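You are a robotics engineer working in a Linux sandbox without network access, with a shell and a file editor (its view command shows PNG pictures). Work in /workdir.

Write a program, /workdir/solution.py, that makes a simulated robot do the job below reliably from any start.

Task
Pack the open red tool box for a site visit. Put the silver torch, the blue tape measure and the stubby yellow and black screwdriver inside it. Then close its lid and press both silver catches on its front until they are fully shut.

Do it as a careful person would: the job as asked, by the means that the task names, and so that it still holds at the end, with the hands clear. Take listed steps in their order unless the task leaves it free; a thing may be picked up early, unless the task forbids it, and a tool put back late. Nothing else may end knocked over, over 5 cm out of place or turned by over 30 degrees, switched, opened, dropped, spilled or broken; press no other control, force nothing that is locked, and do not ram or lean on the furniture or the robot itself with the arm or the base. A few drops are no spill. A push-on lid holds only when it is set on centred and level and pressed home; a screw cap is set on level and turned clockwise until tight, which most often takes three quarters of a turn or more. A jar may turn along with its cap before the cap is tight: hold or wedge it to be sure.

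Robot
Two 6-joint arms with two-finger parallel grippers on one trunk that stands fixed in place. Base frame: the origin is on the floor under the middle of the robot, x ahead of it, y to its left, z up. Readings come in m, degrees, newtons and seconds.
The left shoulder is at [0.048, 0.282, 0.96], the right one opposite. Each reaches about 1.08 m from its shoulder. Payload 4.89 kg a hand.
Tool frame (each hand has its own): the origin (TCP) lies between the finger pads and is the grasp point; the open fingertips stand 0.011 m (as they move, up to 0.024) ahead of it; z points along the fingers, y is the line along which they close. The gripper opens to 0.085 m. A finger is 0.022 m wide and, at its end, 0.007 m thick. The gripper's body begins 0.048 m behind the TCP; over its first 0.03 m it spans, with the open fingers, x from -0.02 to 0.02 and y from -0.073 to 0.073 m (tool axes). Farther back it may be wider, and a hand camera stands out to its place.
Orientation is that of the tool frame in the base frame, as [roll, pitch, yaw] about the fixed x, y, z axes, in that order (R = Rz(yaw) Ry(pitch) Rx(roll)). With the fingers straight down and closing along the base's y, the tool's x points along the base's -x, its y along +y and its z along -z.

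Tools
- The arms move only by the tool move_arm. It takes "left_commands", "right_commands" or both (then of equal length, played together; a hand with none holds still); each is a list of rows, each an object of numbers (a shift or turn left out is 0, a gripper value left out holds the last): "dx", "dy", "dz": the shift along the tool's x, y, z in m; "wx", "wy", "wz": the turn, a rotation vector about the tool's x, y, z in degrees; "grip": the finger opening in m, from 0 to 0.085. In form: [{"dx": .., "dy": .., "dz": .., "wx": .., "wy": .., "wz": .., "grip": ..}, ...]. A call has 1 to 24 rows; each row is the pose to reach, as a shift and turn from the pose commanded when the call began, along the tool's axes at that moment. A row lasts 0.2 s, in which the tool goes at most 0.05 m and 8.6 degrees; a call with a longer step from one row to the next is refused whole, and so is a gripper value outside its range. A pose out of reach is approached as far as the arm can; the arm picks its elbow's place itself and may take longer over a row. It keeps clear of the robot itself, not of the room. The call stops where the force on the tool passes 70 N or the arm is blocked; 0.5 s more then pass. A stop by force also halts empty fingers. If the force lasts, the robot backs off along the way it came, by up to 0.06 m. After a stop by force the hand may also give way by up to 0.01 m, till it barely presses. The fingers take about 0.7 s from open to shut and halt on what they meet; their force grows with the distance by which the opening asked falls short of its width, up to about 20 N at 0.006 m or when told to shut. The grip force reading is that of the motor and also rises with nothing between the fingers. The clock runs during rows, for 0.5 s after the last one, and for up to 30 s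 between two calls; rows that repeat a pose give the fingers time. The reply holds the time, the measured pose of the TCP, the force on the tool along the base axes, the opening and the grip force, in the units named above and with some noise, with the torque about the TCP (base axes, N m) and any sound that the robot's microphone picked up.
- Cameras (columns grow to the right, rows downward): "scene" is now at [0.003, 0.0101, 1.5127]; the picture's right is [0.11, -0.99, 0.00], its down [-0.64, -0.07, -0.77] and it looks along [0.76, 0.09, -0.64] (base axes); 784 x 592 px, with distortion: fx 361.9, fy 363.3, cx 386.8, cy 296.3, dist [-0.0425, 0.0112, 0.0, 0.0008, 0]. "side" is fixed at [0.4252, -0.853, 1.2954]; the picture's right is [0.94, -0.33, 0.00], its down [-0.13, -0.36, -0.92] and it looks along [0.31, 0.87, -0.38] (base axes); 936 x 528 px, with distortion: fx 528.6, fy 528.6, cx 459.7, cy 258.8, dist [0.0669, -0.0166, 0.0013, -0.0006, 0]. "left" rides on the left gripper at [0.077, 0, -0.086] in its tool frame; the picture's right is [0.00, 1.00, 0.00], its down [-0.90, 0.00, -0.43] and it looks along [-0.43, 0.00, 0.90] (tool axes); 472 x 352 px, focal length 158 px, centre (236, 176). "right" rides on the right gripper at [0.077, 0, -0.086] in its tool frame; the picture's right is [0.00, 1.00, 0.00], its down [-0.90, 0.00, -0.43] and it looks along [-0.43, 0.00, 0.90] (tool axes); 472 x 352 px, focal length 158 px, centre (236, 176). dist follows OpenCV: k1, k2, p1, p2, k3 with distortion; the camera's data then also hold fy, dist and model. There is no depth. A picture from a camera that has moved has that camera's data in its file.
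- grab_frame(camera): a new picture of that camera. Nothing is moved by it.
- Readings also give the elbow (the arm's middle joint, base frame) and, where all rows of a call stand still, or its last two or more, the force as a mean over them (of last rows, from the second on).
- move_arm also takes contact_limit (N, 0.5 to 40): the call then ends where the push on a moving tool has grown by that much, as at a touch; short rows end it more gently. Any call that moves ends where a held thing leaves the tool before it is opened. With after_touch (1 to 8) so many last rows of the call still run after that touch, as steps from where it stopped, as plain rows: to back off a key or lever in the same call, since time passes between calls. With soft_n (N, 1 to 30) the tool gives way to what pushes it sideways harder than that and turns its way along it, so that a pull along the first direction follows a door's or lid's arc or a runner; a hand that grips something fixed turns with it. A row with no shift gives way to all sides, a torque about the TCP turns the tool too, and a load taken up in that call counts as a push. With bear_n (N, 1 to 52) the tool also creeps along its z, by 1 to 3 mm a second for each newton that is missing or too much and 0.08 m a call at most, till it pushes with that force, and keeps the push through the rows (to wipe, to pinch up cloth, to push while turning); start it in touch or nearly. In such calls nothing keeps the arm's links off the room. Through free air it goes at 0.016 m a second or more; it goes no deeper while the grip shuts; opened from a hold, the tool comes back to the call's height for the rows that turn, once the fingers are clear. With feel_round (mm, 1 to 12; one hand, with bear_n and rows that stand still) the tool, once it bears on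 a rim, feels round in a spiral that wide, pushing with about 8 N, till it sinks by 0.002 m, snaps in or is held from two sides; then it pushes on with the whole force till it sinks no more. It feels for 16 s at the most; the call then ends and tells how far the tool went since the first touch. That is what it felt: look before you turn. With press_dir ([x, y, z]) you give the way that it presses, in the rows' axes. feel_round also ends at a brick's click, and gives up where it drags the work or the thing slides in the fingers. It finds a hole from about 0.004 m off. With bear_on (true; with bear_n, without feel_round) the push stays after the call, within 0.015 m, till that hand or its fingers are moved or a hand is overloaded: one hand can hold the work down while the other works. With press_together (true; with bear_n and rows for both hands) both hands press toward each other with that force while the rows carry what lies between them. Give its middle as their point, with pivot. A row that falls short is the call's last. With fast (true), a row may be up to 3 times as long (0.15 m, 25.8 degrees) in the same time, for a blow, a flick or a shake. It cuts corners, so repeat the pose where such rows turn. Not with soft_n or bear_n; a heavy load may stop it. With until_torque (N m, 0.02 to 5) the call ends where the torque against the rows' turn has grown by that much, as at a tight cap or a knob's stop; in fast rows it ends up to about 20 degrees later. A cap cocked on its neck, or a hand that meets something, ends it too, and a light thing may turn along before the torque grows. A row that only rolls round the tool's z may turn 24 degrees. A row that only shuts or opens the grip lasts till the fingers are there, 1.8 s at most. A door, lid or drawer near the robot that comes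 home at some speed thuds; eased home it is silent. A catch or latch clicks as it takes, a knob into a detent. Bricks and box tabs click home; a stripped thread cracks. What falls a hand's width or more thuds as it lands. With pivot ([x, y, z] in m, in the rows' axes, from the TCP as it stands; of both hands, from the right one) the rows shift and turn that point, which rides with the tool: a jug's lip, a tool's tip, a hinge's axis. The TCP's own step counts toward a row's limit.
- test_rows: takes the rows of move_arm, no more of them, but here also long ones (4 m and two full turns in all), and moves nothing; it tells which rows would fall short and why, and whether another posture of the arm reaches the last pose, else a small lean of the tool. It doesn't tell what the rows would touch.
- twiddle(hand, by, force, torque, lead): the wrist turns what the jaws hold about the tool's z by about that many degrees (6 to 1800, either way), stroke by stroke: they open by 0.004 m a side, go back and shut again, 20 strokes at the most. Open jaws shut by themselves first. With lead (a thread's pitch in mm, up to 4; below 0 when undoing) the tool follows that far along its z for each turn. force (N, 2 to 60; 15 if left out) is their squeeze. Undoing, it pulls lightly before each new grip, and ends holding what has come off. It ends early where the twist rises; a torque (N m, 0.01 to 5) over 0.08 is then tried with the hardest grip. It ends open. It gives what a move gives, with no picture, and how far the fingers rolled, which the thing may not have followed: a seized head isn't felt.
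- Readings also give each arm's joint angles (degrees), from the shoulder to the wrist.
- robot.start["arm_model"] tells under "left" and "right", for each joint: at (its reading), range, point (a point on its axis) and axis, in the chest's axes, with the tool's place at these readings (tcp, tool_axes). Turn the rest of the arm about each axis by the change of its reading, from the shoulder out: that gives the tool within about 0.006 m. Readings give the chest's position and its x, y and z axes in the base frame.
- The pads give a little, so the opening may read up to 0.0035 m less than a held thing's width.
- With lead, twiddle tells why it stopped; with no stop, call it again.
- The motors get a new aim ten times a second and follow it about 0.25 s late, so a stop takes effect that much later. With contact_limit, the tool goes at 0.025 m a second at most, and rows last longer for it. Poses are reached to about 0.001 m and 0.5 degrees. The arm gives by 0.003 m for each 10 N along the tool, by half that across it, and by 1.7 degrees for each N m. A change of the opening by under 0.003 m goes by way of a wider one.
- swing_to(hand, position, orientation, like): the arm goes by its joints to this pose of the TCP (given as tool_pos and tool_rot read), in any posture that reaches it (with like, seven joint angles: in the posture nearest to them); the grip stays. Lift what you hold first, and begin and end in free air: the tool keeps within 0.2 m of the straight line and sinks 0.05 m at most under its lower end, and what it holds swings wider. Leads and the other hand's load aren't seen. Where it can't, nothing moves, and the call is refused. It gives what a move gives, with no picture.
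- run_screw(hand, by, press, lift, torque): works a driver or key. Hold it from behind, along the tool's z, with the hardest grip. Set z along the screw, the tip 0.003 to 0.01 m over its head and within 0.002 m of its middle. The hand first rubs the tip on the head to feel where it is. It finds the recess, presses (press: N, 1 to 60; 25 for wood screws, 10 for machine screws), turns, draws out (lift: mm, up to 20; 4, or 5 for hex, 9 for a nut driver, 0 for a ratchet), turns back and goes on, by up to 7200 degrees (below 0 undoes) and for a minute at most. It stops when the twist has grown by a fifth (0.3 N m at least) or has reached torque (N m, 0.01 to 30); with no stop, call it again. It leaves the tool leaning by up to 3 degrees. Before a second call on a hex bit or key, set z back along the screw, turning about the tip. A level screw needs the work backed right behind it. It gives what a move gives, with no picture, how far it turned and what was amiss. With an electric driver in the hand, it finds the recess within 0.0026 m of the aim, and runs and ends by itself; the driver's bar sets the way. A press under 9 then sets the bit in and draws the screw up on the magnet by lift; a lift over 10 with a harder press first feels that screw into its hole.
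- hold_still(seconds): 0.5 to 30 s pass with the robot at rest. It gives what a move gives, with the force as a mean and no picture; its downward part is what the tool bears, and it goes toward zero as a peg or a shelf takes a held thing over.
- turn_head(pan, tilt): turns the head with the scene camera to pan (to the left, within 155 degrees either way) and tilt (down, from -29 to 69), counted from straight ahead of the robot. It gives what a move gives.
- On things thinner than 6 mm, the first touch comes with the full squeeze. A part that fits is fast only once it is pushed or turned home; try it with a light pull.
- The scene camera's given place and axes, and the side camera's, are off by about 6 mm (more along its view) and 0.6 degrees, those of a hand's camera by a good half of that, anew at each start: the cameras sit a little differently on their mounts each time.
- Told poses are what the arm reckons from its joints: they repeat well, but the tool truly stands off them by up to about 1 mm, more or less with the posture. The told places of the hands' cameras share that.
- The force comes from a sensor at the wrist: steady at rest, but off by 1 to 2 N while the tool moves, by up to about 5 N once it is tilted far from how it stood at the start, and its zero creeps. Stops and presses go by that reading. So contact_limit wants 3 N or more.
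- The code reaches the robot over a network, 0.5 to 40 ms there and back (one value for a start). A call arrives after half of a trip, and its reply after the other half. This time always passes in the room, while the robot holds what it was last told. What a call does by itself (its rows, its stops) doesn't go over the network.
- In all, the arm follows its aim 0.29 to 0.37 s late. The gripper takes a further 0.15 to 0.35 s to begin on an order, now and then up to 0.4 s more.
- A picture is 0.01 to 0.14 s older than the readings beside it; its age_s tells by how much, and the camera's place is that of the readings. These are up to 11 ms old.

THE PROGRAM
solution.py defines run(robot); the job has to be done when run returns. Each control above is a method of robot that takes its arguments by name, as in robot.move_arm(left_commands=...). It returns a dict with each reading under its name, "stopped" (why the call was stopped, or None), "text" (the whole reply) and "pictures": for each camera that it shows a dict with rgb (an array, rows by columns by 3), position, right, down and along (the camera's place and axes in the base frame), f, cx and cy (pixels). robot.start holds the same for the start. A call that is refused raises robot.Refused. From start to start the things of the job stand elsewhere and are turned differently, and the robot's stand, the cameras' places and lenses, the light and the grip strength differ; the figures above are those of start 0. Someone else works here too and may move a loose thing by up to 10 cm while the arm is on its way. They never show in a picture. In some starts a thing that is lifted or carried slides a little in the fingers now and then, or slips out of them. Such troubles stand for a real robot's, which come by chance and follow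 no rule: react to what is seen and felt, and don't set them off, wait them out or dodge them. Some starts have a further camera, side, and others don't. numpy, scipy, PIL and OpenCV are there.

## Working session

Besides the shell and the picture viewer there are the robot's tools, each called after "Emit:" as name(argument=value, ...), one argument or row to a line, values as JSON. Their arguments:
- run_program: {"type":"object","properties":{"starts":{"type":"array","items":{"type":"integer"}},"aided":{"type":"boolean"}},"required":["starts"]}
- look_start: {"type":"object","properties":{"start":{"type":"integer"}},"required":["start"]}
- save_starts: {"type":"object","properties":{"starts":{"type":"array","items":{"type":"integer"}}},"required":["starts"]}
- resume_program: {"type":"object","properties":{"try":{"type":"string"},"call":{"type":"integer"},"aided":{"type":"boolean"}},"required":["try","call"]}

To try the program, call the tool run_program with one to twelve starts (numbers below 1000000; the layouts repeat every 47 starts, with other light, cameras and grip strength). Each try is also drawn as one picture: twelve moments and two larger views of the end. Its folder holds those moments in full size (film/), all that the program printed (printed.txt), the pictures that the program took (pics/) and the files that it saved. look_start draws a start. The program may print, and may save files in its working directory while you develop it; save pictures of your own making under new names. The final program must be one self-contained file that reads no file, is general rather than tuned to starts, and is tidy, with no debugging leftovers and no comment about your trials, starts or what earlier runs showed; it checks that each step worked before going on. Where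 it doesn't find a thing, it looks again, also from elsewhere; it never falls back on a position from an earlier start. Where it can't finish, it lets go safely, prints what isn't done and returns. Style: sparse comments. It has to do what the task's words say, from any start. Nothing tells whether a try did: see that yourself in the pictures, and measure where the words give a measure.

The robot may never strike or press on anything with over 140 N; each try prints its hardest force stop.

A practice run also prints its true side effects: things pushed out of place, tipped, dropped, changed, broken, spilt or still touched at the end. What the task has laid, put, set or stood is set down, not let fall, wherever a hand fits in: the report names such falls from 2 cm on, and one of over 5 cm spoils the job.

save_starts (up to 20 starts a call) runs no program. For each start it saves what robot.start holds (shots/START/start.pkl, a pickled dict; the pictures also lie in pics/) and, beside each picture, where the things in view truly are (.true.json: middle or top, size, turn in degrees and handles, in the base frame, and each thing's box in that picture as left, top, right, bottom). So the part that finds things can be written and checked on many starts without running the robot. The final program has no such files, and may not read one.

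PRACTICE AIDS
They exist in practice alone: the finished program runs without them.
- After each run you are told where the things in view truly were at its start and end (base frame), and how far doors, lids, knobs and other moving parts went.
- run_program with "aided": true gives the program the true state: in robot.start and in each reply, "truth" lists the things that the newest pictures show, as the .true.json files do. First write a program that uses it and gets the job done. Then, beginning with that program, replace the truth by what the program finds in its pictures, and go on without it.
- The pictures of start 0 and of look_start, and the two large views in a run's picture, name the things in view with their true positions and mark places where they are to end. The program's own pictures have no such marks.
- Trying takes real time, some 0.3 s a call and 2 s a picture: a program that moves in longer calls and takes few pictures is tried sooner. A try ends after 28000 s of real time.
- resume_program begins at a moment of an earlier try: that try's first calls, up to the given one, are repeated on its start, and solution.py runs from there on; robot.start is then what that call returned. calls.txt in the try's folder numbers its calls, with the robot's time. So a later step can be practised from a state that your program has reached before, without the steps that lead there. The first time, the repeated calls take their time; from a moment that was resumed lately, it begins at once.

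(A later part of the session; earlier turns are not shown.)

```bash
cd /workdir && cat src/a_geom.py src/b_boxvis.py
```

```text
"""Packs the torch, tape measure and screwdriver into the tool box, shuts its lid and both catches."""
import functools
import itertools
import math
from collections import namedtuple

import cv2
import numpy as np
from scipy.sparse.csgraph import dijkstra
from scipy.spatial import cKDTree
from scipy.spatial.transform import Rotation

AHEAD, LEFT, UP = np.eye(3)
FINGERS_DOWN = np.diag([-1.0, 1.0, -1.0])
BENCH = 0.71


class Trouble(Exception):
    """A step did not go as planned."""


class BoxMoved(Trouble):
    """The plan no longer fits where the box stands."""


# ---------------------------------------------------------------- geometry

def sin(degrees):
    return np.sin(np.radians(degrees))


def cos(degrees):
    return np.cos(np.radians(degrees))


def unit(v):
    v = np.asarray(v, float)
    return v / np.maximum(np.linalg.norm(v, axis=-1, keepdims=True), 1e-12)


def turn(axis, degrees):
    cross = np.cross(np.eye(3), axis)
    degrees = np.asarray(degrees)[..., None, None]
    return np.eye(3) + sin(degrees) * cross + (1 - cos(degrees)) * (cross @ cross)


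def frame(z, y):
    """Axes with the given z and with y as near as may be to the given one."""
    z = unit(z)
    y = unit(y - z * np.sum(y * z, axis=-1, keepdims=True))
    return np.stack([np.cross(y, z), y, z], -1)


def apply(axes, v):
    return np.einsum("...ij,...j->...i", axes, v)


def grid(*ranges):
    return np.array(list(itertools.product(*ranges)), float)


class Block(namedtuple("Block", "origin axes low high")):
    """A cuboid from low to high in the frame given by origin and axes."""

    def corners(self):
        return grid(*zip(self.low, self.high)) @ self.axes.T + self.origin

    def distance(self, points):
        local = (points - self.origin) @ self.axes
        out = np.maximum(np.maximum(self.low - local, local - self.high), 0)
        return np.sqrt(np.einsum("...i,...i", out, out))


class ToolBox:
    """The box's own frame lies under its middle, with x toward the catches."""
    HALF = np.array([0.1, 0.2])
    RIM = 0.135
    SHEET = 0.004
    HINGE = np.array([-0.103, 0, 0.135])
    LID_OPEN = 105
    # Parts of the lid, from its hinge.
    SLAB = (0.004, -0.2, 0.001), (0.203, 0.2, 0.0245)
    TAB = (0.203, -0.035, 0.012), (0.221, 0.035, 0.020)
    HANDLE = (0.095, -0.068, 0.023), (0.111, 0.068, 0.066)
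    CATCHES = (0.12, -0.12)
    CATCH_OPEN = 70
    CATCH_FACE = 0.116
    LEVER_END = (0.003, 0, 0.046)
    THUMB_TAB = (0.024, 0, 0.05)

    def __init__(self, pose, lid=LID_OPEN):
        self.pose, self.lid = np.array(pose, float), lid
        self.origin = np.array([pose[0], pose[1], BENCH])
        self.axes = turn(UP, pose[2])

    def to_world(self, points):
        return np.asarray(points) @ self.axes.T + self.origin

    def to_local(self, points):
        return (points - self.origin) @ self.axes

    def holds(self, point):
        return bool(np.all(np.abs(self.to_local(point)[:2]) < self.HALF))

    def lid_frame(self, angle):
        return self.to_world(self.HINGE), self.axes @ turn(LEFT, -angle)

    def on_catch(self, y, angle, point):
        """Where a point of a catch, given from its pivot when shut, lies in the box's frame."""
        return np.array([0.109, y, 0.1]) + turn(LEFT, angle) @ point

    def part(self, low, high):
        return Block(self.origin, self.axes, low, high)

    def red_parts(self):
        return [self.part((*-self.HALF, 0), (*self.HALF, self.RIM)), Block(*self.lid_frame(self.lid), *self.SLAB)]

    def walls(self):
        (x, y), t, z = self.HALF, self.SHEET, self.RIM
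        return [self.part((-x, -y, 0), (t - x, y, z)), self.part((x - t, -y, 0), (x, y, z)),
                self.part((-x, -y, 0), (x, t - y, z)), self.part((-x, y - t, 0), (x, y, z))]

    def catch(self, y):
        return self.part((0.1, y - 0.02, 0.09), (0.166, y + 0.02, 0.126 if self.lid else 0.155))

    def lid_solids(self):
        keepers = [((0.203, y - 0.018, 0.004), (0.216, y + 0.018, 0.012)) for y in self.CATCHES]
        return [Block(*self.lid_frame(self.lid), *p) for p in (self.SLAB, self.TAB, self.HANDLE, *keepers)]

    def solids(self, lid=True, skip_catch=None):
        catches = [self.catch(y) for y in self.CATCHES if y != skip_catch]
        return self.walls() + catches + (self.lid_solids() if lid else [])


# ---------------------------------------------------------------- cameras and the box in their pictures

CAMERAS = ("scene", "left", "right")
ROUND = 1.05 * unit(grid(*[(-1, 0, 1)] * 3))


class Mounts:
    """How each camera sits off its told place (m) and axes (degrees), as learnt from the box's outline."""

    def __init__(self):
        self.slot = {name: slice(6 * i, 6 * i + 6) for i, name in enumerate(CAMERAS)}
        spread = [[0.005, 0.005, 0.01] + [0.6] * 3 if name == "scene" else [0.002] * 3 + [0.25] * 3 for name in CAMERAS]
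        self.error = np.zeros(6 * len(CAMERAS))
        self.trust = np.diag(np.ravel(spread) ** -2)
        self.drift = np.diag(np.ravel(spread) / 30) ** 2


class View:
    def __init__(self, name, picture, mounts, robot_balls=()):
        self.name, self.picture, self.mounts = name, picture, mounts
        self.rgb = np.asarray(picture["rgb"], np.float32)
        self.told_axes = np.column_stack([picture[k] for k in ("right", "down", "along")])
        self.size = np.array(self.rgb.shape[1::-1])
        self.focal = np.array([picture["f"], picture.get("fy", picture["f"])])
        self.centre = np.array([picture["cx"], picture["cy"]]) - 0.5
        r, g, b = cv2.split(cv2.GaussianBlur(self.rgb, (0, 0), 0.7))
        self.redness = r - g - np.maximum(g - b, 0)
        self.red = (self.redness > 0.22 * (r + g + 20)).astype(np.float32)
        self.open = 1 - self.cover(ball[:3] + ball[3] * ROUND for ball in robot_balls)
        self.not_red = (1 - self.red) * self.open * (np.maximum(r, np.maximum(g, b)) > 50)

    def place(self, error=None):
        e = (self.mounts.error if error is None else error)[self.mounts.slot[self.name]]
        tilt = Rotation.from_rotvec(e[3:], degrees=True).as_matrix()
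        return self.picture["position"] + self.told_axes @ e[:3], self.told_axes @ tilt

    def project(self, points, error=None):
        """Pixels of the points; those far out of view land far outside the picture."""
        eye, axes = self.place(error)
        local = (points - eye) @ axes
        xy = local[..., :2] / np.maximum(local[..., 2:], 1e-3)
        if self.picture.get("dist") is not None:
            k1, k2, p1, p2, k3 = self.picture["dist"]
            x, y = np.moveaxis(np.clip(xy, -1.6, 1.6), -1, 0)
            r = np.minimum(x * x + y * y, 2.5)
            skew = np.stack([2 * p1 * x * y + p2 * (r + 2 * x * x), p1 * (r + 2 * y * y) + 2 * p2 * x * y], -1)
            xy = xy * (1 + r * (k1 + r * (k2 + r * k3)))[..., None] + skew
        return np.clip(self.centre + self.focal * xy, -2e4, 2e4)

    def cover(self, bodies):
        """A mask of the convex bodies, each given by its corners, that lie before the camera."""
        eye, axes = self.place()
        mask = np.zeros(self.rgb.shape[:2], np.uint8)
        for corners in bodies:
            corners = corners[(corners - eye) @ axes[:, 2] > 0.015]
            if len(corners) > 2:
                cv2.fillConvexPoly(mask, cv2.convexHull((self.project(corners) * 16).astype(np.int32)), 1, shift=4)
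        return mask.astype(np.float32)

    def on_level(self, pixels, z):
        """Where the pixels' rays meet the height z, leaving lens distortion aside."""
        eye, axes = self.place()
        rays = (pixels - self.centre) / self.focal @ axes[:, :2].T + axes[:, 2]
        return eye + rays * ((z - eye[2]) / np.minimum(rays[..., 2], -1e-3))[..., None]


def sample(image, pixels, outside=0.0):
    """The image's values at a 2-D array of pixels."""
    return cv2.remap(image, np.asarray(pixels, np.float32), None, cv2.INTER_LINEAR, borderValue=(outside,) * 3)


def red_match(views, shrink=3):
    """Gives a function that tells how well a box covers the red in the pictures, 1 at best."""
    votes = [cv2.resize(v.red - v.not_red, None, fx=1 / shrink, fy=1 / shrink, interpolation=cv2.INTER_AREA)
             for v in views]
    reds = [max(np.maximum(vote, 0).sum(), 100) for vote in votes]

    def match(box):
        corners = np.array([part.corners() for part in box.red_parts()])
        total = 0
        for view, vote, red in zip(views, votes, reds):
            cover = np.zeros(vote.shape, np.uint8)
            for pixels in (view.project(corners) + 0.5) / shrink - 0.5:
                cv2.fillConvexPoly(cover, cv2.convexHull((pixels * 16).astype(np.int32)), 1, shift=4)
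            total += vote[cover > 0].sum() / red
        return total / len(views)
    return match


def climb(score, start, steps, rounds):
    """Pattern search for the highest score, with steps halved each round."""
    best, value = np.array(start, float), score(start)
    for scale in 0.5 ** np.arange(rounds):
        moves = np.vstack([np.diag(steps), -np.diag(steps)]) * scale
        for _ in range(20):
            before = value
            for move in moves:
                trial = score(best + move)
                if trial > value:
                    best, value = best + move, trial
            if value == before:
                break
    return value, best


def search_box(views, lid, facing):
    """How well the box matches at best, and where, tried at every heading on each picture's largest red patch.

    A shut box looks alike from front and back, so it is taken to face about the given way.
    """
    match = red_match(views)
    starts = []
    for view in views:
        count, _, stats, middles = cv2.connectedComponentsWithStats(view.red.astype(np.uint8))
        if count > 1:
            starts.append(view.on_level(middles[1 + np.argmax(stats[1:, cv2.CC_STAT_AREA])], BENCH + ToolBox.RIM)[:2])
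    if not starts:
        return 0, None

    def score(pose):
        return match(ToolBox(pose, lid))
    yaws = range(0, 360, 30) if lid else facing + np.arange(-60, 61, 30)
    rough = [climb(score, max(((*xy, yaw) for xy in starts), key=score), (0.03, 0.03, 8), 1) for yaw in yaws]
    rough.sort(key=lambda found: -found[0])
    value, pose = max((climb(score, p, (0.012, 0.012, 4), 3) for _, p in rough[:3]), key=lambda found: found[0])
    return value, ToolBox(pose, lid)


def outline(box, eye):
    """Points on the box's rounded outline as seen from eye, with their outward normals."""
    points, normals = [], []
    for part in box.red_parts():
        ends = np.array([part.low, part.high])
        local_eye = (eye - part.origin) @ part.axes
        for k, a, b in itertools.product(range(3), (0, 1), (0, 1)):
            across = [(k + 1) % 3, (k + 2) % 3]
            radius = 0.007 if k == 2 else 0.002
            out = np.array([2 * a - 1, 2 * b - 1])
            along = np.arange(ends[0, k] + 0.015, ends[1, k] - 0.012, 0.01)
            p = np.zeros((len(along), 3))
            p[:, k], p[:, across] = along, ends[[a, b], across] - radius * out
            n = unit(np.cross(np.eye(3)[k], p - local_eye))
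            n *= np.sign(n[:, across] @ out)[:, None]
            shown = np.all(n[:, across] * out > 0, axis=1)
            points.append((p + radius * n)[shown] @ part.axes.T + part.origin)
            normals.append(n[shown] @ part.axes.T)
    return np.vstack(points), np.vstack(normals)


def red_edges(view, box, reach, error=None):
    """Outline points in the box's frame, the pixels where red ends beside them, and the normals there."""
    points, normals = outline(box, view.place()[0])
    pixels = view.project(points, error)
    across = unit(view.project(points + 0.001 * normals, error) - pixels)
    offsets = np.arange(-reach - 3, reach + 3.1, 0.5)
    line = pixels[:, None] + offsets[:, None] * across[:, None]
    red, level, not_red = (sample(image, line) for image in (view.red, view.redness, view.not_red))
    fall = np.pad(level[:, :-2] - level[:, 2:], ((0, 0), (1, 1)))
    at = 6 + np.argmax((fall[:, 6:-6] * red[:, :-12] * (1 - red[:, 12:])), axis=1)
    rows = np.arange(len(at))
    near = at[:, None] + np.arange(-3, 4)
    weight = np.maximum(fall[rows[:, None], near], 1e-6)
    shift = (weight * offsets[near]).sum(1) / weight.sum(1) + 0.35
    good = ((red[rows, at - 6] > 0.9) & (not_red[rows, at + 6] > 0.9) & (fall[rows, at] > 6)
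            & np.all((line > 1) & (line < view.size - 2), axis=(1, 2)))
    return box.to_local(points[good]), (pixels + shift[:, None] * across)[good], across[good]


def fit_outline(views, box, mounts, reaches):
    """Fits the box's pose and the mounts to edges ever nearer its outline. Gives the misses, the fit and its weight."""
    state = np.concatenate([box.pose, mounts.error])
    prior, trust = state.copy(), np.zeros((len(state), len(state)))
    trust[:3, :3], trust[3:, 3:] = np.diag(np.array([0.01, 0.01, 3.0]) ** -2), mounts.trust
    for reach in reaches:
        edges = [red_edges(view, ToolBox(state[:3], box.lid), reach, state[3:]) for view in views]

        def misfits(s):
            placed = ToolBox(s[:3])
            return [((view.project(placed.to_world(p), s[3:]) - seen) * n).sum(1) for view, (p, seen, n) in zip(views, edges)]
        miss = np.concatenate(misfits(state))
        slope = np.column_stack([(np.concatenate(misfits(state + d)) - miss) / 1e-5 for d in np.eye(len(state)) * 1e-5])
        step = np.zeros(len(state))
        for tolerance in reach * np.array([0.6, 0.4, 0.3, 0.2, 0.2]):
            weight = 0.3 / (1 + ((miss + slope @ step) / tolerance) ** 2)
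            total = slope.T * weight @ slope + trust
            step = np.linalg.solve(total, trust @ (prior - state) - slope.T @ (weight * miss))
        state = state + step
    return np.abs(np.concatenate(misfits(state))), state, total


def fit_box(views, box, mounts):
    """The box as its outline shows it, or None if the pictures don't agree on that. Improves the mounts too."""
    fits = [fit_outline(views, box, mounts, reaches) for reaches in ((7, 4, 3), (20, 12, 7, 4, 3))]
    miss, state, trust = max(fits, key=lambda fit: np.sum(1 / (1 + fit[0] ** 2)))
    if np.sum(miss < 1.7) < max(40, 0.55 * len(miss)):
        return None
    mounts.error, mounts.trust = state[3:], np.linalg.inv(np.linalg.inv(trust)[3:, 3:] + mounts.drift)
    return ToolBox(state[:3], box.lid)
```

```bash
cd /workdir && cat src/d_arm.py src/z_dev.py src/z_fault.py; cat lib.py ed.py sumlog.py
```

```text
# ---------------------------------------------------------------- the arms

HAND_CAMERA = np.array([0.077, 0, -0.086])
NO_BALLS = np.zeros((0, 4))
RELEASE = 0.016


def fingertip(gap):
    """How far the fingertips stand ahead of the TCP."""
    return np.sqrt(0.057 ** 2 - (gap / 2 - 0.006) ** 2) - 0.033


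def hand_balls(gap, pads=True):
    """Rows of x, y, z, radius in the tool frame that enclose the gripper and its camera."""
    tip, y = fingertip(gap), gap / 2
    knuckle = -0.054 - 0.34 * gap
    side = [(0, y + 0.016, tip - 0.05, 0.017), (0, y / 2 + 0.04, (tip - 0.05 + knuckle) / 2, 0.014),
            (0, 0.058, knuckle, 0.014), (0, y / 2 + 0.01, -0.054, 0.021)]
    if pads:
        side += [(x, y + 0.006, tip - z, 0.008) for x in (-0.005, 0.005) for z in (0.007, 0.018, 0.029)]
    body = [(0, 0, -0.078, 0.028), (0.083, 0, -0.097, 0.021), (0.055, 0, -0.112, 0.014), (-0.044, 0, -0.098, 0.027)]
    body += [(0, 0, z, 0.043) for z in (-0.115, -0.145, -0.175, -0.205, -0.235, -0.262)]
    return np.vstack([side, np.multiply(side, (1, -1, 1, 1)), body])


class Room:
    """What the arm has to keep clear of: blocks, and all that lies under the clutter's points."""

    def __init__(self, blocks, clutter=()):
        self.blocks, self.clutter = blocks, clutter
        columns = (np.reshape(clutter, (-1, 1, 3)) - np.outer(np.arange(0, 0.2, 0.02), UP)).reshape(-1, 3)
        self.columns = cKDTree(columns[columns[:, 2] > BENCH]) if len(clutter) else None

    def distance(self, points):
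        least = functools.reduce(np.minimum, (block.distance(points) for block in self.blocks), np.ones(points.shape[:-1]))
        if self.columns is not None:
            low = points[..., 2] < self.columns.maxes[2] + 0.08
            least[low] = np.minimum(least[low], self.columns.query(points[low], distance_upper_bound=0.08)[0])
        return least


def cheapest(cost, low, high, rng, count=600):
    """Random search between the bounds, narrowing in on the best rows. Gives the cost and the row."""
    low, high = np.array(low, float), np.array(high, float)
    rows = rng.uniform(low, high, (count, len(low)))
    costs = cost(rows)
    for keep, spread in ((40, 0.15), (25, 0.1), (15, 0.07), (8, 0.05), (4, 0.03), (2, 0.015)):
        best = np.argsort(costs)[:keep]
        fresh = rows[rng.choice(best, count // 3)]
        fresh = np.clip(fresh + rng.normal(0, spread, fresh.shape) * (high - low), low, high)
        rows, costs = np.vstack([rows[best], fresh]), np.concatenate([costs[best], cost(fresh)])
    return costs.min(), rows[np.argmin(costs)]


def shortest_path(costs, free):
    """Node numbers from 0 to 1, or None. Only the edges that come into question are tested."""
    free = functools.cache(free)
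    for _ in range(250):
        onward, path = dijkstra(costs, indices=1, return_predecessors=True)[1], [0]
        if onward[0] < 0:
            return None
        while path[-1] != 1:
            path.append(onward[path[-1]])
        blocked = [(a, b) for a, b in zip(path, path[1:]) if not free(a, b)]
        if not blocked:
            return path
        for a, b in blocked:
            costs[a, b] = costs[b, a] = np.inf
    return None


def tighten(path, free):
    """Drops the corners of a path, or draws them in, as far as it stays free."""
    for pull in (0.5, 0.3, 0.15):
        for i in range(len(path) - 2, 0, -1):
            before, corner, after = path[i - 1:i + 2]
            corner = corner + pull * ((before + after) / 2 - corner)
            if free(before, after):
                del path[i]
            elif free(before, corner) and free(corner, after):
                path[i] = corner
    return path


class Arm:
    """A posture is heading, shoulder, elbow, and the tool's pitch, sway and spin, in degrees."""
    UPPER, FORE, OFFSET, WRIST, HAND = 0.425, 0.392, 0.134, 0.1, 0.242
    BARRED = 100

    def __init__(self, robot, side):
        self.robot, self.side, self.reply = robot, side, robot.start
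        self.base = np.add(robot.start["chest position"], robot.start["arm_model"][side]["point"][0])
        self.inward = -1 if side == "left" else 1
        self.heard = ""
        self.load = NO_BALLS
        self.rest = np.array([-20.0 * self.inward, -5, 90, 0, 0, 0])

    def reading(self, name):
        return self.reply[f"{self.side}_{name}"]

    @property
    def gap(self):
        return self.reading("finger_gap")

    @property
    def holding(self):
        return len(self.load) > 0 and self.gap > 0.004

    @property
    def pose(self):
        axes = Rotation.from_euler("xyz", self.reading("tool_rot"), degrees=True).as_matrix()
        return np.array(self.reading("tool_pos")), axes

    @property
    def posture(self):
        return self.solve(*self.pose)[0]

    def hand(self):
        return np.vstack([hand_balls(self.gap), self.load])

    def body(self):
        """Balls in the base frame that cover the arm and its load as they stand."""
        tcp, axes, points = self.links(self.posture)
        hand = self.hand()
        hand[:, :3] = tcp + hand[:, :3] @ axes.T
        upper = np.linspace(self.base, self.reading("elbow"), 10)
        upper += self.inward * self.OFFSET * turn(UP, self.posture[0])[:, 1]
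        upper = np.vstack([upper, np.linspace(upper[-1], self.reading("elbow"), 4)])
        return np.vstack([hand, np.insert(points, 3, 0.05, axis=1), np.insert(upper, 3, 0.07, axis=1)])

    def solve(self, tcp, axes):
        """The postures for these poses, and how many degrees each keeps from the joints' ends."""
        x, y, z = np.moveaxis(tcp - self.HAND * axes[..., 2] - self.base, -1, 0)
        radius = np.maximum(np.hypot(x, y), self.OFFSET)
        heading = np.degrees(np.arctan2(y, x) - self.inward * np.arcsin(self.OFFSET / radius))
        m = turn(UP, -heading) @ axes
        pitch = np.degrees(np.arctan2(-m[..., 0, 2], -m[..., 2, 2]))
        sway = np.degrees(np.arcsin(np.clip(m[..., 1, 2], -1, 1)))
        spin = np.degrees(np.arctan2(m[..., 1, 0], m[..., 1, 1]))
        out = np.sqrt(radius ** 2 - self.OFFSET ** 2) - self.WRIST * cos(pitch)
        rise = z + self.WRIST * sin(pitch)
        bend = (out ** 2 + rise ** 2 - self.UPPER ** 2 - self.FORE ** 2) / (2 * self.UPPER * self.FORE)
        elbow = np.degrees(np.arccos(np.clip(bend, -1, 1)))
        lift = np.arctan2(self.FORE * sin(elbow), self.UPPER + self.FORE * cos(elbow))
        shoulder = np.degrees(np.arctan2(out, rise) - lift)
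        slack = np.min([elbow - 14 - 150 * np.maximum(bend - 1, 0), 140 - elbow, 74 - np.abs(sway),
                        169 - np.abs(spin), 105 - shoulder], axis=0)
        return np.stack([heading, shoulder, elbow, pitch, sway, spin], -1), slack

    def links(self, postures):
        """The tool's poses at these postures, and points along the forearm and wrist."""
        heading, shoulder, elbow, pitch, sway, spin = np.moveaxis(postures, -1, 0)
        plane = turn(UP, heading)
        start = self.base + self.UPPER * (plane @ turn(LEFT, shoulder))[..., 2]
        end = start + self.FORE * (plane @ turn(LEFT, shoulder + elbow))[..., 2]
        across = self.inward * self.OFFSET * plane[..., 1]
        pitched = plane @ turn(LEFT, pitch)
        onward = self.WRIST * pitched[..., 0]
        axes = pitched @ turn(AHEAD, sway) @ FINGERS_DOWN @ turn(UP, spin)
        points = [start + (end - start) * k for k in np.linspace(0.15, 1, 12)]
        points += [end + across * k for k in (-0.13, 0.3, 0.55, 0.8)] + [end + across + onward * k for k in (-0.2, 0.1, 0.4, 0.7)]
        return end + across + onward + self.HAND * axes[..., 2], axes, np.stack(points, -2)

    def clearances(self, postures, balls, room, floor):
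        tcp, axes, points = self.links(postures)
        points = np.concatenate([points, tcp[..., None, :] + balls[..., :3] @ np.swapaxes(axes, -1, -2)], -2)
        radii = np.full(points.shape[:-1], 0.043)
        radii[..., -balls.shape[-2]:] = balls[..., 3]
        return np.minimum(room.distance(points), points[..., 2] - floor) - radii

    def strain(self, tcp, axes, balls, room, want=0.025, need=0.005):
        """A cost for each row of poses that grows near the joints' ends and near the room; BARRED or more if unfit."""
        postures, slack = self.solve(tcp, axes)
        clear = self.clearances(postures, balls, room, BENCH - want).min(1)
        slack = slack.min(1)
        crowding = (np.maximum(want - clear, 0) / 0.01) ** 2
        unfit = (slack < 0) | (clear.min(1) < need) | (np.abs(np.diff(postures, axis=1)).max((1, 2)) > 90)
        return crowding.max(1) + 0.2 * crowding.sum(1) + np.maximum(14 - slack, 0) / 7 + self.BARRED * unfit

    def route(self, start, goal, balls, room, rng, nearest=0.35):
        """Postures that lead clear of the room from start to goal, with the tool's x beyond nearest if it may be."""
        nearest = min(nearest, *self.links(np.array([start, goal]))[0][:, 0]) - 0.005

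        def length(a, b):
            return np.linalg.norm((a - b) * (1, 1, 0.6, 0.5, 0.5, 0.25), axis=-1)

        def clear(postures):
            return self.clearances(postures, balls, room, BENCH + 0.02).min(-1)
        ends = [(start, clear(start)), (goal, clear(goal))]

        def allowed(postures, margin):
            ease = np.min([c - 0.003 + 0.001 * length(postures, end) for end, c in ends], axis=0)
            return (clear(postures) > np.minimum(margin, ease)) & (self.links(postures)[0][:, 0] > nearest)

        def free(a, b, margin):
            return allowed(np.linspace(a, b, int(length(a, b)) + 3), margin).all()

        for margin in (0.035, 0.025, 0.012):
            if free(start, goal, margin):
                return [start, goal]
            scatter = rng.uniform(0, 1, (1200, 1))
            via = start + (goal - start) * np.clip(rng.uniform(-0.2, 1.2, scatter.shape), 0, 1)
            tcp, axes, _ = self.links(via + scatter * rng.normal(0, (0.1, 0.1, 0.1, 22, 22, 50), via.shape))
            tcp += scatter * rng.normal(0, 0.1, tcp.shape) + rng.uniform(0, 0.42, scatter.shape) * UP
            via, slack = self.solve(tcp, axes)
            handy = (tcp[:, 0] < 0.95) & (tcp[:, 2] < 1.3) & (np.abs(tcp[:, 1] - self.base[1] / 2) < 0.55)
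            nodes = np.vstack([start, goal, via[(slack > 0) & handy & allowed(via, margin + 0.005)][:300]])
            path = shortest_path(length(nodes[:, None], nodes) ** 1.5, lambda a, b: free(nodes[a], nodes[b], margin))
            if path:
                return tighten(list(nodes[path]), lambda a, b: free(a, b, margin))
            nearest -= 0.04
        raise Trouble(f"no clear way for the {self.side} arm")

    def send(self, rows, **options):
        self.reply = self.robot.move_arm(**{f"{self.side}_commands": rows}, **options)
        self.heard += str(self.reply.get("heard", ""))
        return not self.reply["stopped"]

    def steps(self, poses, step):
        path = [self.pose]
        for tcp, axes in poses:
            here, facing = path[-1]
            twist = Rotation.from_matrix(facing.T @ axes).as_rotvec()
            count = max(1, math.ceil(np.linalg.norm(tcp - here) / step), math.ceil(np.linalg.norm(twist) / 0.145))
            path += [(here + (tcp - here) * k, facing @ Rotation.from_rotvec(twist * k).as_matrix())
                     for k in np.arange(1, count + 1) / count]
        return path

    def follow(self, poses, step=0.04, settle=0, **options):
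        """Leads the tool through the poses. False if it was stopped on the way."""
        path = self.steps(poses, step)
        path += [path[-1]] * settle
        for i in range(0, len(path) - 1, 24):
            here, facing = path[i]
            shifts = [(*(tcp - here) @ facing, *Rotation.from_matrix(facing.T @ axes).as_rotvec(degrees=True))
                      for tcp, axes in path[i + 1:i + 25]]
            rows = [dict(zip(("dx", "dy", "dz", "wx", "wy", "wz"), map(float, shift))) for shift in shifts]
            if not self.send(rows, **options):
                return False
        return True

    def venture(self, poses, step=0.04, **options):
        """Like follow, but goes back the way it came if it is stopped short of the end."""
        path = self.steps(poses, step)
        if self.follow(poses, step, **options) or np.linalg.norm(self.pose[0] - poses[-1][0]) < 0.004:
            return True
        reached = np.argmin([np.linalg.norm(tcp - self.pose[0]) for tcp, _ in path])
        self.follow(path[reached::-1])
        return False

    def go(self, tcp, axes, **options):
        return self.follow([(tcp, axes)], **options)

    def travel(self, postures, step=0.04):
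        poses = []
        for a, b in zip(postures, postures[1:]):
            tcp, axes, _ = self.links(np.linspace(a, b, 21))
            twist = Rotation.from_matrix(np.swapaxes(axes[:-1], 1, 2) @ axes[1:]).magnitude()
            count = math.ceil(20 * max(np.linalg.norm(np.diff(tcp, axis=0), axis=1).max() / step, twist.max() / 0.14))
            poses += zip(*self.links(np.linspace(a, b, max(count, 1) + 1)[1:])[:2])
        if not self.follow(poses, step=0.048, settle=1) or np.linalg.norm(self.pose[0] - poses[-1][0]) > 0.012:
            raise Trouble(f"the {self.side} arm did not arrive ({self.reply['stopped']})")

    def grip(self, gap):
        self.send([{"grip": float(min(gap, 0.085))}] * 3)

    def release(self):
        self.grip(self.gap + RELEASE)
        self.load = NO_BALLS



import pickle as _pk, time as _tm
TRUTH={}; _PICS=[]; _F=open('log.txt','w'); _T0=_tm.time()
np.set_printoptions(precision=1,suppress=True,linewidth=200)
def _log(*a): print(f'{_tm.time()-_T0:.0f}',*a,file=_F,flush=True)
def _upd(r):
    for t in r.get('truth') or []: TRUTH[t['name']]=t
def _true_box():
    T=TRUTH
    a=np.array(T['left tool box catch']['pivot']);b=np.array(T['right tool box catch']['pivot']);h=np.array(T['tool box lid']['pivot'])
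    f=(a+b)/2-h; l=b-a; yaw=np.degrees(np.angle(complex(*f[:2])+complex(*l[:2])*-1j))
    c=(a+b)/2*0.103/0.212+h*0.109/0.212
    return np.array([c[0],c[1],yaw])
def _view(self,camera):
    import sys
    r=self.robot.grab_frame(camera=camera); _upd(r)
    who=[]; f=sys._getframe(1)
    while f: who.append(f.f_code.co_name); f=f.f_back
    B=np.vstack([arm.body() for arm in self.arms])
    _PICS.append(dict(cam=camera,balls=B,edge=self.edge,who=who[:6],truth=dict(TRUTH),gaps=[a.gap for a in self.arms],mounts=self.mounts.error.copy(),box=self.box and (self.box.pose,self.box.lid),
        things={k:(t.shape.height,t.spot,t.yaw) for k,t in self.things.items()},clutter=self.clutter.astype(np.float16)))
    if 'close_views' in who: _PICS[-1]['target']=_TG[0]
    _pk.dump(_PICS,open('meta.pkl','wb'))
    return View(camera,r['pictures'][camera],self.mounts,B)
Job.view=_view
def _wrap(owner,name,after=None,before=None):
    f=getattr(owner,name) if owner else globals()[name]
    def g(*a,**k):
        if before: before(*a,**k)
        r=f(*a,**k)
        if after: after(r,*a,**k)
        return r
    if owner: setattr(owner,name,g)
    else: globals()[name]=g
def _sent(r,arm,rows,**k):
    _upd(arm.reply); T=TRUTH
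    st=[T[n].get('now') for n in ('tool box lid','left tool box catch','right tool box catch') if n in T]
    _log('  mv',arm.side[0],len(rows),k.get('contact_limit',''),rows[0].get('grip',''),'t',round(arm.reply['clock']),np.round(arm.pose[0]*1e3),'gap',round(arm.gap*1e3,1),arm.reading('grasp_force'),'F',arm.reading('ft_force'),st,arm.reply.get('heard',''),(arm.reply['stopped'] or '')[:75])
_wrap(Arm,'send',_sent)
def _boxed(r,job,views,*a):
    p=job.box.pose
    if TRUTH: t=_true_box(); e=np.r_[(p-t)[:2]*1e3,(p[2]-t[2]+180)%360-180]
    else: e=''
    _log('box',[v.name[0] for v in views],p*(1e3,1e3,1),job.box.lid,'err',e,'moved',r,'pic',len(_PICS))
_wrap(Job,'find_box',_boxed)
for _n in ('plan_transfer','plan_lid','plan_pinch','plan_press','plan_vantage'):
    _wrap(None,_n,lambda r,arm,*a,_n=_n,**k:_log(_n,arm.side,round(r[0],1)))
_wrap(Arm,'route',lambda r,*a,**k:_log('route',len(r),r[-1]))
for _n in ('seek','close_lid','shut_catch'):
    _wrap(Job,_n,None,lambda job,*a,_n=_n:_log('==',_n,*a))
def _found(r,views,name,*a,**k):
    t=TRUTH.get({'screwdriver':'stubby screwdriver'}.get(name,name))
    _log('find',name,[v.view.name[0] for v in views],'pic',len(_PICS),[(round(float(s),2),th.shape.height,np.round(th.spot[:2]*1e3).tolist(),round(float(th.yaw))) for s,th in r[:2]],t and (t['centre'],t['yaw'],t.get('tilt')))
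_wrap(None,'find_things',_found)
_ti=Trouble.__init__
def _tr(self,*a): _ti(self,*a); _log('TROUBLE',*a)
Trouble.__init__=_tr
_TG=[0]
_wrap(Job,'look_at',lambda r,job,t:_log('seen',r,'clutter',len(job.clutter)),lambda job,t:(_TG.__setitem__(0,t),_log('look',t*1e3)))
_wrap(Job,'do',None,lambda job:_upd(job.robot.start))

_dropped=set(); _follow=Arm.follow
def _fault(arm,poses,step=0.04,settle=0,**o):
    global _frng
    if '_frng' not in globals(): _frng=np.random.default_rng(int(abs(arm.robot.start['left_tool_pos'][0])*1e5)+int(arm.robot.start['pictures']['scene']['rgb'].sum()%1000))
    if arm.holding and step==0.048 and len(arm.load)*1000+round(arm.load[0,3]*1e3) not in _dropped:
        _dropped.add(len(arm.load)*1000+round(arm.load[0,3]*1e3))
        k=max(1,int(len(poses)*_frng.uniform(0.05,1)))
        _follow(arm,poses[:k],step); _log('FAULT drop',k,len(poses),arm.pose[0]*1e3)
        arm.grip(arm.gap+0.012); arm.grip(0)
        return False
    return _follow(arm,poses,step,settle,**o)
Arm.follow=_fault
def _do(job):
    _upd(job.robot.start); job.survey(); job.pack(); job.check_contents(); job.pack()
Job.do=_do
import sys,os,time,pickle,json,glob,build
from tab import truth
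from mont import mont
from dev import load
exec(build.src())
np.set_printoptions(precision=2,suppress=True,linewidth=220)
def true_box(T):
    a=np.array(T['left tool box catch']['pivot']);b=np.array(T['right tool box catch']['pivot']);h=np.array(T['tool box lid']['pivot'])
    f=(a+b)/2-h; l=b-a; yaw=np.degrees(np.angle(complex(*f[:2])+complex(*l[:2])*-1j))
    c=(a+b)/2*0.103/0.212+h*0.109/0.212
    return np.array([c[0],c[1],yaw])
class FR:
    def __init__(s,d): s.start=d
NAMES={'torch':'torch','tape measure':'tape measure','screwdriver':'stubby screwdriver'}
def start_job(s):
    d=pickle.load(open(f'shots/{s}/start.pkl','rb')); T=truth(s); j=Job(FR(d)); j.box=ToolBox(true_box(T))
    j.things={n:Thing(SHAPES[n][0],np.array([*T[t]['centre'][:2],BENCH]),T[t]['yaw']) for n,t in NAMES.items()}
    B=np.vstack([a.body() for a in j.arms]); V=[View(n,d['pictures'][n],j.mounts,B) for n in CAMERAS]
    j.edge=bench_edge(V[0])
    return j,V
def run_data(run):
    f=[x for x in sorted(glob.glob(f'/workdir/runs/{run}/pics/*.png')) if '/000_' not in x]
    M=pickle.load(open(f'/workdir/runs/{run}/meta.pkl','rb'))
    assert len(f)==len(M),(len(f),len(M))
    for m,x in zip(M,f): m['file']=x
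    return M
def mview(m,mounts=None):
    if mounts is None: mounts=Mounts(); mounts.error=m['mounts']
    return View(m['cam'],load(m['file']),mounts,m['balls'])
def triples(M):
    I=[i for i,m in enumerate(M) if 'close_views' in m['who']]
    return [I[k:k+3] for k in range(0,len(I)-2,3)]
def sub(p,*pairs):
    p='/workdir/src/'+p+'.py'; s=open(p).read()
    for a,b in pairs:
        assert s.count(a)==1,(p,a,s.count(a))
        s=s.replace(a,b)
    open(p,'w').write(s)
def between(p,a,b,new):
    p='/workdir/src/'+p+'.py'; s=open(p).read(); assert s.count(a)==1,(a,s.count(a)); i=s.index(a); j=s.index(b,i) if b else len(s)
    open(p,'w').write(s[:i]+new+s[j:])
import sys,re,glob
for d in sorted(sum((glob.glob(f'runs/{a}*') for a in sys.argv[1:]),[])):
    L=open(d+'/log.txt').read().splitlines()
    errs=[]; ev=[]; plans=[]; last=None; sec=''; finds=[]
    for l in L:
        w=l.split()
        if w[1]=='==': sec=(w[2]+' '+w[3])[:12]
        if w[1]=='box' and 'err [' in l:
            e=[float(x) for x in l.split('err [')[1].split(']')[0].split()]; errs.append(round((e[0]**2+e[1]**2)**.5))
        if w[1].startswith('plan_') and w[1]!='plan_vantage':
            if last==w[1] and (w[1]!='plan_press' or w[2]=='right'): plans[-1]=(plans[-1][0],min(plans[-1][1],float(w[3])),plans[-1][2]+1)
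            else: plans.append((w[1][5:7],float(w[3]),1))
        if w[1]!='find' and w[1]!='mv' and w[1]!='route': last=w[1]
        if w[1]=='mv':
            F=[float(x) for x in l.split('F [')[1].split(']')[0].split(',')]
            if 'thud' in l: ev.append(f'thud@{sec}')
            if max(map(abs,F))>8: ev.append(f'F{max(map(abs,F)):.0f}@{sec}')
            if 'stopped' in l and 'changed by' not in l: ev.append(l.split('hand):')[-1][:40]+'@'+sec)
        if w[1]=='TROUBLE': ev.append(' '.join(w[2:]))
    print(d[5:],'boxerr',max(errs[1:]),errs[-4:],' '.join(f'{a}{c:.0f}'+'*'*(n>2) for a,c,n in plans),ev)
```

```bash
cd /workdir && cat lg.sh tclose.py tstat.py par.sh; ls runs | tail -20; grep -n "find tape\|TROUBLE\|FAULT" runs/020_start12/log.txt | cut -c1-260
```

```text
#!/bin/bash
# lg.sh run pattern before after [nth]
f=runs/$1/log.txt; n=$(grep -n "$2" $f | sed -n "${5:-1}p" | cut -d: -f1); a=$((n-$3)); [ $a -lt 1 ] && a=1
echo "--- $1 $2"; sed -n "$a,$((n+$4))p" $f | sed 's/\[105.0, 70.0, 70.0\]//; s/the force on the tool changed by as much.*/force/' | cut -c1-170
from lib import *
def tthing(m,n):
    t=m['truth'].get(NAMES[n]); 
    return t and Thing(SHAPES[n][-1 if t.get('tilt',0)>45 else 0],np.array([*t['centre'][:2],BENCH]),t['yaw'])
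def cached_points(run,I,V):
    f=f'/tmp/rp_{run}_{I[0]}.npy'
    if not os.path.exists(f): np.save(f,raised_points(V))
    return np.load(f)
if __name__=='__main__':
  R=[]
  for run in sys.argv[1:]:
    M=run_data(run); G=triples(M)+[[i] for i,m in enumerate(M) if 'glance' in m['who']]; G.sort(); R=[]
    if run=='007_start13': G=G[:12]
    for I in G:
        m=M[I[-1]]; box=ToolBox(*m['box'])
        if not box.lid: continue
        mo=Mounts(); mo.error=M[min(I[-1]+2,len(M)-1)]['mounts']
        V=[mview(M[i],mo) for i in I]; S=[Colours(v,box) for v in V]; o=''
        tg=np.array(m.get('target',V[0].on_level(V[0].centre+(0,-22),BENCH)))[:2]
        P=cached_points(run,I,V) if len(I)>1 else None
        for n in SHAPES:
            t=tthing(m,n)
            if not t: continue
            d=np.abs(t.spot[:2]-tg).max()
            if len(I)==1:
                if d>0.08: continue
                F=find_things(S,n,t.spot[:2]-0.04,t.spot[:2]+0.04,1)
            else: F=find_things(S,n,tg-0.2,tg+0.2)
            got=False
            for v,f in F:
                e=(f.hold()-t.hold())@turn(UP,t.yaw)*1e3; ok=np.hypot(*e[:2])<30
                if ok and got: continue
                if not ok and (np.hypot(*e[:2])<(110 if n=='torch' else 50) or v<0.2): continue
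                got|=ok
                cnt=-1 if P is None else int((Room(f.blocks(),[]).distance(P)<0.005).sum())
                R.append(dict(run=run,pic=os.path.basename(m['file'])[:3],n=n,k=len(I),ok=ok,v=v,e=e[:2],yaw=(f.yaw-t.yaw+90)%180-90,cnt=cnt,d=d,inbox=box.holds(f.spot),shape=f.shape is t.shape,spot=f.spot[:2]))
            if not got and d<0.12: R.append(dict(run=run,pic=os.path.basename(m['file'])[:3],n=n,k=len(I),ok=True,v=0,e=np.zeros(2),yaw=0,cnt=-1,d=d,inbox=box.holds(t.spot),shape=True,spot=t.spot[:2]))
    pickle.dump(R,open(f'/tmp/cl_{run}.pkl','wb'))
import pickle,glob,sys,numpy as np
np.set_printoptions(precision=2,suppress=True,linewidth=220)
R=[r for p in sys.argv[1:] for f in glob.glob(f'/tmp/cl_{p}*.pkl') for r in pickle.load(open(f,'rb'))]
tag=lambda r:f"{r['run'].replace('_start','s')}:{r['pic']}{'B' if r['inbox'] else ''}"
for n in ('torch','tape measure','screwdriver'):
    for k in (3,1):
        T=[r for r in R if r['n']==n and r['k']==k and r['ok'] and (r['d']<0.1 or r['inbox'] and r['v']>0.2)]
        if not T: continue
        E=np.abs([[*r['e'],r['yaw']] for r in T if r['v']>0])
        print(n,k,len(T),'err med',np.median(E,0),'max',E.max(0),[tag([r for r in T if r['v']>0][i]) for i in E.argmax(0)],'wrong shape',[tag(r) for r in T if not r['shape']])
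        print('    low',' '.join(f"{tag(r)} {r['v']:.2f}/{r['cnt']}" for r in sorted(T,key=lambda r:r['v'])[:6]))
        if k==3: print('    few',' '.join(f"{tag(r)} {r['v']:.2f}/{r['cnt']}" for r in sorted(T,key=lambda r:r['cnt'] if r['v'] else 999)[:5]))
    print('    FALSE',' '.join(f"{tag(r)} {r['v']:.2f}/{r['cnt']}" for r in sorted([r for r in R if r['n']==n and not r['ok']],key=lambda r:-r['v'])[:7]))
#!/bin/bash
# par.sh script args... : splits the args over two processes
export OMP_NUM_THREADS=1; s=$1; shift; n=$(( ($#+1)/2 ))
python3 $s "${@:1:$n}" > /tmp/a.txt 2>&1 & python3 $s "${@:$((n+1))}" > /tmp/b.txt 2>&1; wait; cat /tmp/a.txt /tmp/b.txt
019_start123
019_start25
019_start27
019_start33
019_start47
019_start49
019_start51
019_start57
019_start71
019_start75
019_start77
019_start79
020_start0
020_start10
020_start12
020_start14
020_start22
020_start24
020_start28
020_start8
8:9 find tape measure ['s', 'l', 'r'] pic 3 [(0.33, 0.067, [804.0, -423.0], 66), (0.24, 0.036, [790.0, -418.0], 75)] ([0.797, -0.423, 0.743], 65.0, 1)
9:10 find tape measure ['s'] pic 3 [(0.4, 0.067, [800.0, -418.0], 423), (0.32, 0.036, [791.0, -418.0], 186)] ([0.797, -0.423, 0.743], 65.0, 1)
22:25 find tape measure ['r', 'r', 'r'] pic 7 [(0.45, 0.067, [804.0, -424.0], 68), (0.33, 0.067, [804.0, -388.0], 297)] ([0.797, -0.423, 0.743], 65.0, 1)
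35:66 TROUBLE found no safe way to move the torch
46:80 find tape measure ['r', 'r', 'r'] pic 17 [(0.33, 0.067, [801.0, -386.0], 303), (0.21, 0.067, [797.0, -449.0], 273)] ([0.797, -0.423, 0.743], 65.0, 1)
60:113 TROUBLE the torch has moved
72:128 find tape measure ['r', 'r', 'r'] pic 25 [(0.6, 0.067, [798.0, -420.0], 63), (0.13, 0.036, [809.0, -416.0], 288)] ([0.797, -0.423, 0.743], 65.0, 1)
85:154 find tape measure ['r'] pic 29 [(0.41, 0.067, [802.0, -415.0], 63)] ([0.797, -0.423, 0.743], 65.0, 1)
91:169 FAULT drop 30 39 [777.2 134.2 995.9]
94:171 TROUBLE the right arm did not arrive (None)
108:190 find tape measure ['l', 'l', 'l'] pic 33 [(0.41, 0.036, [892.0, 344.0], 285), (0.34, 0.067, [925.0, 330.0], 417)] ([0.893, 0.348, 0.726], 117.0, 90)
120:205 find tape measure ['l', 'l', 'l'] pic 37 [(0.38, 0.067, [864.0, 353.0], 32), (0.34, 0.067, [926.0, 334.0], 540)] ([0.893, 0.348, 0.726], 117.0, 90)
133:242 find tape measure ['l'] pic 41 [(0.37, 0.036, [890.0, 346.0], 303), (0.35, 0.067, [874.0, 343.0], 339)] ([0.893, 0.348, 0.726], 117.0, 90)
134:242 TROUBLE the tape measure has moved
146:261 find tape measure ['l', 'l', 'l'] pic 45 [(0.39, 0.036, [889.0, 348.0], 308), (0.3, 0.067, [869.0, 344.0], 339)] ([0.893, 0.348, 0.726], 117.0, 90)
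159:353 TROUBLE found no safe way to move the screwdriver
170:369 find tape measure ['l', 'l', 'l'] pic 55 [(0.37, 0.036, [891.0, 348.0], 304), (0.34, 0.067, [927.0, 332.0], 240)] ([0.893, 0.348, 0.726], 117.0, 90)
183:441 TROUBLE found no safe way to move the screwdriver
195:456 find tape measure ['r', 'r', 'r'] pic 65 [] ([0.893, 0.348, 0.726], 117.0, 90)
213:501 FAULT drop 14 38 [ 745.4 -204.8 1125.2]
216:503 TROUBLE the right arm did not arrive (None)
229:513 find tape measure ['r', 'r', 'r'] pic 73 [] ([0.893, 0.348, 0.726], 117.0, 90)
241:523 find tape measure ['r', 'r', 'r'] pic 77 [] ([0.893, 0.348, 0.726], 117.0, 90)
287:651 find tape measure ['l', 'l', 'l'] pic 94 [(0.39, 0.036, [890.0, 347.0], 303), (0.36, 0.067, [852.0, 350.0], 27)] ([0.893, 0.348, 0.726], 117.0, 90)
318:698 find tape measure ['l', 'l', 'l'] pic 102 [(0.35, 0.067, [864.0, 351.0], 33), (0.34, 0.067, [925.0, 341.0], 196)] ([0.893, 0.348, 0.726], 117.0, 90)
331:731 find tape measure ['l'] pic 106 [(0.37, 0.036, [892.0, 347.0], 297), (0.34, 0.067, [876.0, 344.0], 342)] ([0.893, 0.348, 0.726], 117.0, 90)
332:731 TROUBLE the tape measure has moved
344:742 find tape measure ['l', 'l', 'l'] pic 110 [(0.36, 0.067, [863.0, 349.0], 38), (0.34, 0.036, [891.0, 348.0], 303)] ([0.893, 0.348, 0.726], 117.0, 90)
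357:776 find tape measure ['l'] pic 114 [(0.36, 0.036, [892.0, 345.0], 558), (0.34, 0.067, [875.0, 342.0], 345)] ([0.893, 0.348, 0.726], 117.0, 90)
362:781 TROUBLE the grip missed the tape measure
374:790 find tape measure ['l', 'l', 'l'] pic 118 [(0.4, 0.036, [890.0, 347.0], 300), (0.29, 0.067, [869.0, 346.0], 333)] ([0.893, 0.348, 0.726], 117.0, 90)
387:851 TROUBLE found no safe way to move the screwdriver
398:866 find tape measure ['l', 'l', 'l'] pic 128 [(0.37, 0.036, [890.0, 347.0], 303), (0.35, 0.067, [926.0, 330.0], 237)] ([0.893, 0.348, 0.726], 117.0, 90)
419:947 TROUBLE the fingers met something above the screwdriver
431:958 find tape measure ['l', 'l', 'l'] pic 139 [(0.36, 0.067, [926.0, 340.0], 198), (0.35, 0.067, [863.0, 350.0], 30)] ([0.893, 0.348, 0.726], 117.0, 90)
444:996 find tape measure ['l'] pic 143 [(0.42, 0.036, [891.0, 346.0], 288), (0.41, 0.067, [924.0, 327.0], 45)] ([0.893, 0.348, 0.726], 117.0, 90)
449:1002 TROUBLE the grip missed the tape measure
461:1013 find tape measure ['l', 'l', 'l'] pic 147 [(0.36, 0.067, [926.0, 335.0], 186), (0.32, 0.067, [867.0, 354.0], 24)] ([0.891, 0.348, 0.726], 109.0, 90)
474:1050 find tape measure ['l'] pic 151 [(0.43, 0.036, [890.0, 346.0], 291), (0.39, 0.067, [900.0, 333.0], 198)] ([0.891, 0.348, 0.726], 109.0, 90)
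479:1056 TROUBLE the grip missed the tape measure
491:1067 find tape measure ['l', 'l', 'l'] pic 155 [(0.43, 0.036, [920.0, 421.0], 288), (0.29, 0.067, [907.0, 451.0], 384)] ([0.923, 0.423, 0.726], 111.0, 90)
504:1089 FAULT drop 6 13 [792.  212.8 920.4]
507:1091 TROUBLE the left arm did not arrive (None)
520:1102 find tape measure ['l', 'l', 'l'] pic 160 [(0.44, 0.036, [919.0, 418.0], 310), (0.32, 0.067, [928.0, 401.0], 225)] ([0.923, 0.423, 0.726], 111.0, 90)
526:1111 find tape measure ['s', 'l', 'r'] pic 163 [(0.4, 0.036, [919.0, 418.0], 282), (0.22, 0.067, [919.0, 391.0], 186)] ([0.923, 0.423, 0.726], 111.0, 90)
527:1112 find tape measure ['s'] pic 163 [(0.44, 0.036, [917.0, 418.0], 282), (0.39, 0.067, [915.0, 397.0], 204)] ([0.923, 0.423, 0.726], 111.0, 90)
539:1123 find tape measure ['l', 'l', 'l'] pic 167 [] ([0.923, 0.423, 0.726], 111.0, 90)
551:1134 find tape measure ['l', 'l', 'l'] pic 171 [(0.45, 0.036, [919.0, 421.0], 284), (0.3, 0.067, [929.0, 402.0], 213)] ([0.923, 0.423, 0.726], 111.0, 90)
566:1151 find tape measure ['r', 'r', 'r'] pic 175 [] ([0.923, 0.423, 0.726], 111.0, 90)
580:1167 find tape measure ['l', 'l', 'l'] pic 179 [(0.45, 0.036, [919.0, 423.0], 555), (0.36, 0.067, [933.0, 391.0], 370)] ([0.923, 0.423, 0.726], 111.0, 90)
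594:1186 find tape measure ['r', 'r', 'r'] pic 183 [] ([0.923, 0.423, 0.726], 111.0, 90)
608:1205 find tape measure ['l', 'l', 'l'] pic 187 [(0.32, 0.067, [1200.0, -56.0], 321), (0.32, 0.067, [1068.0, 10.0], 357)] ([0.923, 0.423, 0.726], 111.0, 90)
620:1219 find tape measure ['l', 'l', 'l'] pic 191 [(0.37, 0.036, [925.0, 419.0], 291), (0.32, 0.067, [932.0, 380.0], 432)] ([0.923, 0.423, 0.726], 111.0, 90)
634:1238 find tape measure ['r', 'r', 'r'] pic 195 [] ([0.923, 0.423, 0.726], 111.0, 90)
648:1255 find tape measure ['l', 'l', 'l'] pic 199 [(0.42, 0.036, [922.0, 422.0], 189), (0.37, 0.067, [934.0, 394.0], 195)] ([0.923, 0.423, 0.726], 111.0, 90)
662:1271 find tape measure ['r', 'r', 'r'] pic 203 [] ([0.923, 0.423, 0.726], 111.0, 90)
665:1272 TROUBLE the screwdriver is nowhere to be seen
678:1289 find tape measure ['l', 'l', 'l'] pic 207 [(0.41, 0.036, [921.0, 423.0], 292), (0.34, 0.067, [935.0, 392.0], 378)] ([0.923, 0.423, 0.726], 111.0, 90)
695:1387 TROUBLE found no safe way to move the tape measure
706:1410 find tape measure ['l', 'l', 'l'] pic 220 [(0.4, 0.036, [921.0, 421.0], 555), (0.33, 0.067, [937.0, 392.0], 21)] ([0.923, 0.423, 0.726], 111.0, 90)
714:1422 find tape measure ['l'] pic 221 [(0.45, 0.036, [920.0, 423.0], 297), (0.32, 0.067, [906.0, 407.0], 189)] ([0.923, 0.423, 0.726], 111.0, 90)
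724:1444 find tape measure ['l'] pic 224 [(0.35, 0.036, [935.0, -18.0], 216), (0.35, 0.067, [937.0, -11.0], 120)] ([0.936, -0.015, 0.73], 60.0, 90)
725:1444 TROUBLE gave up on the screwdriver
```

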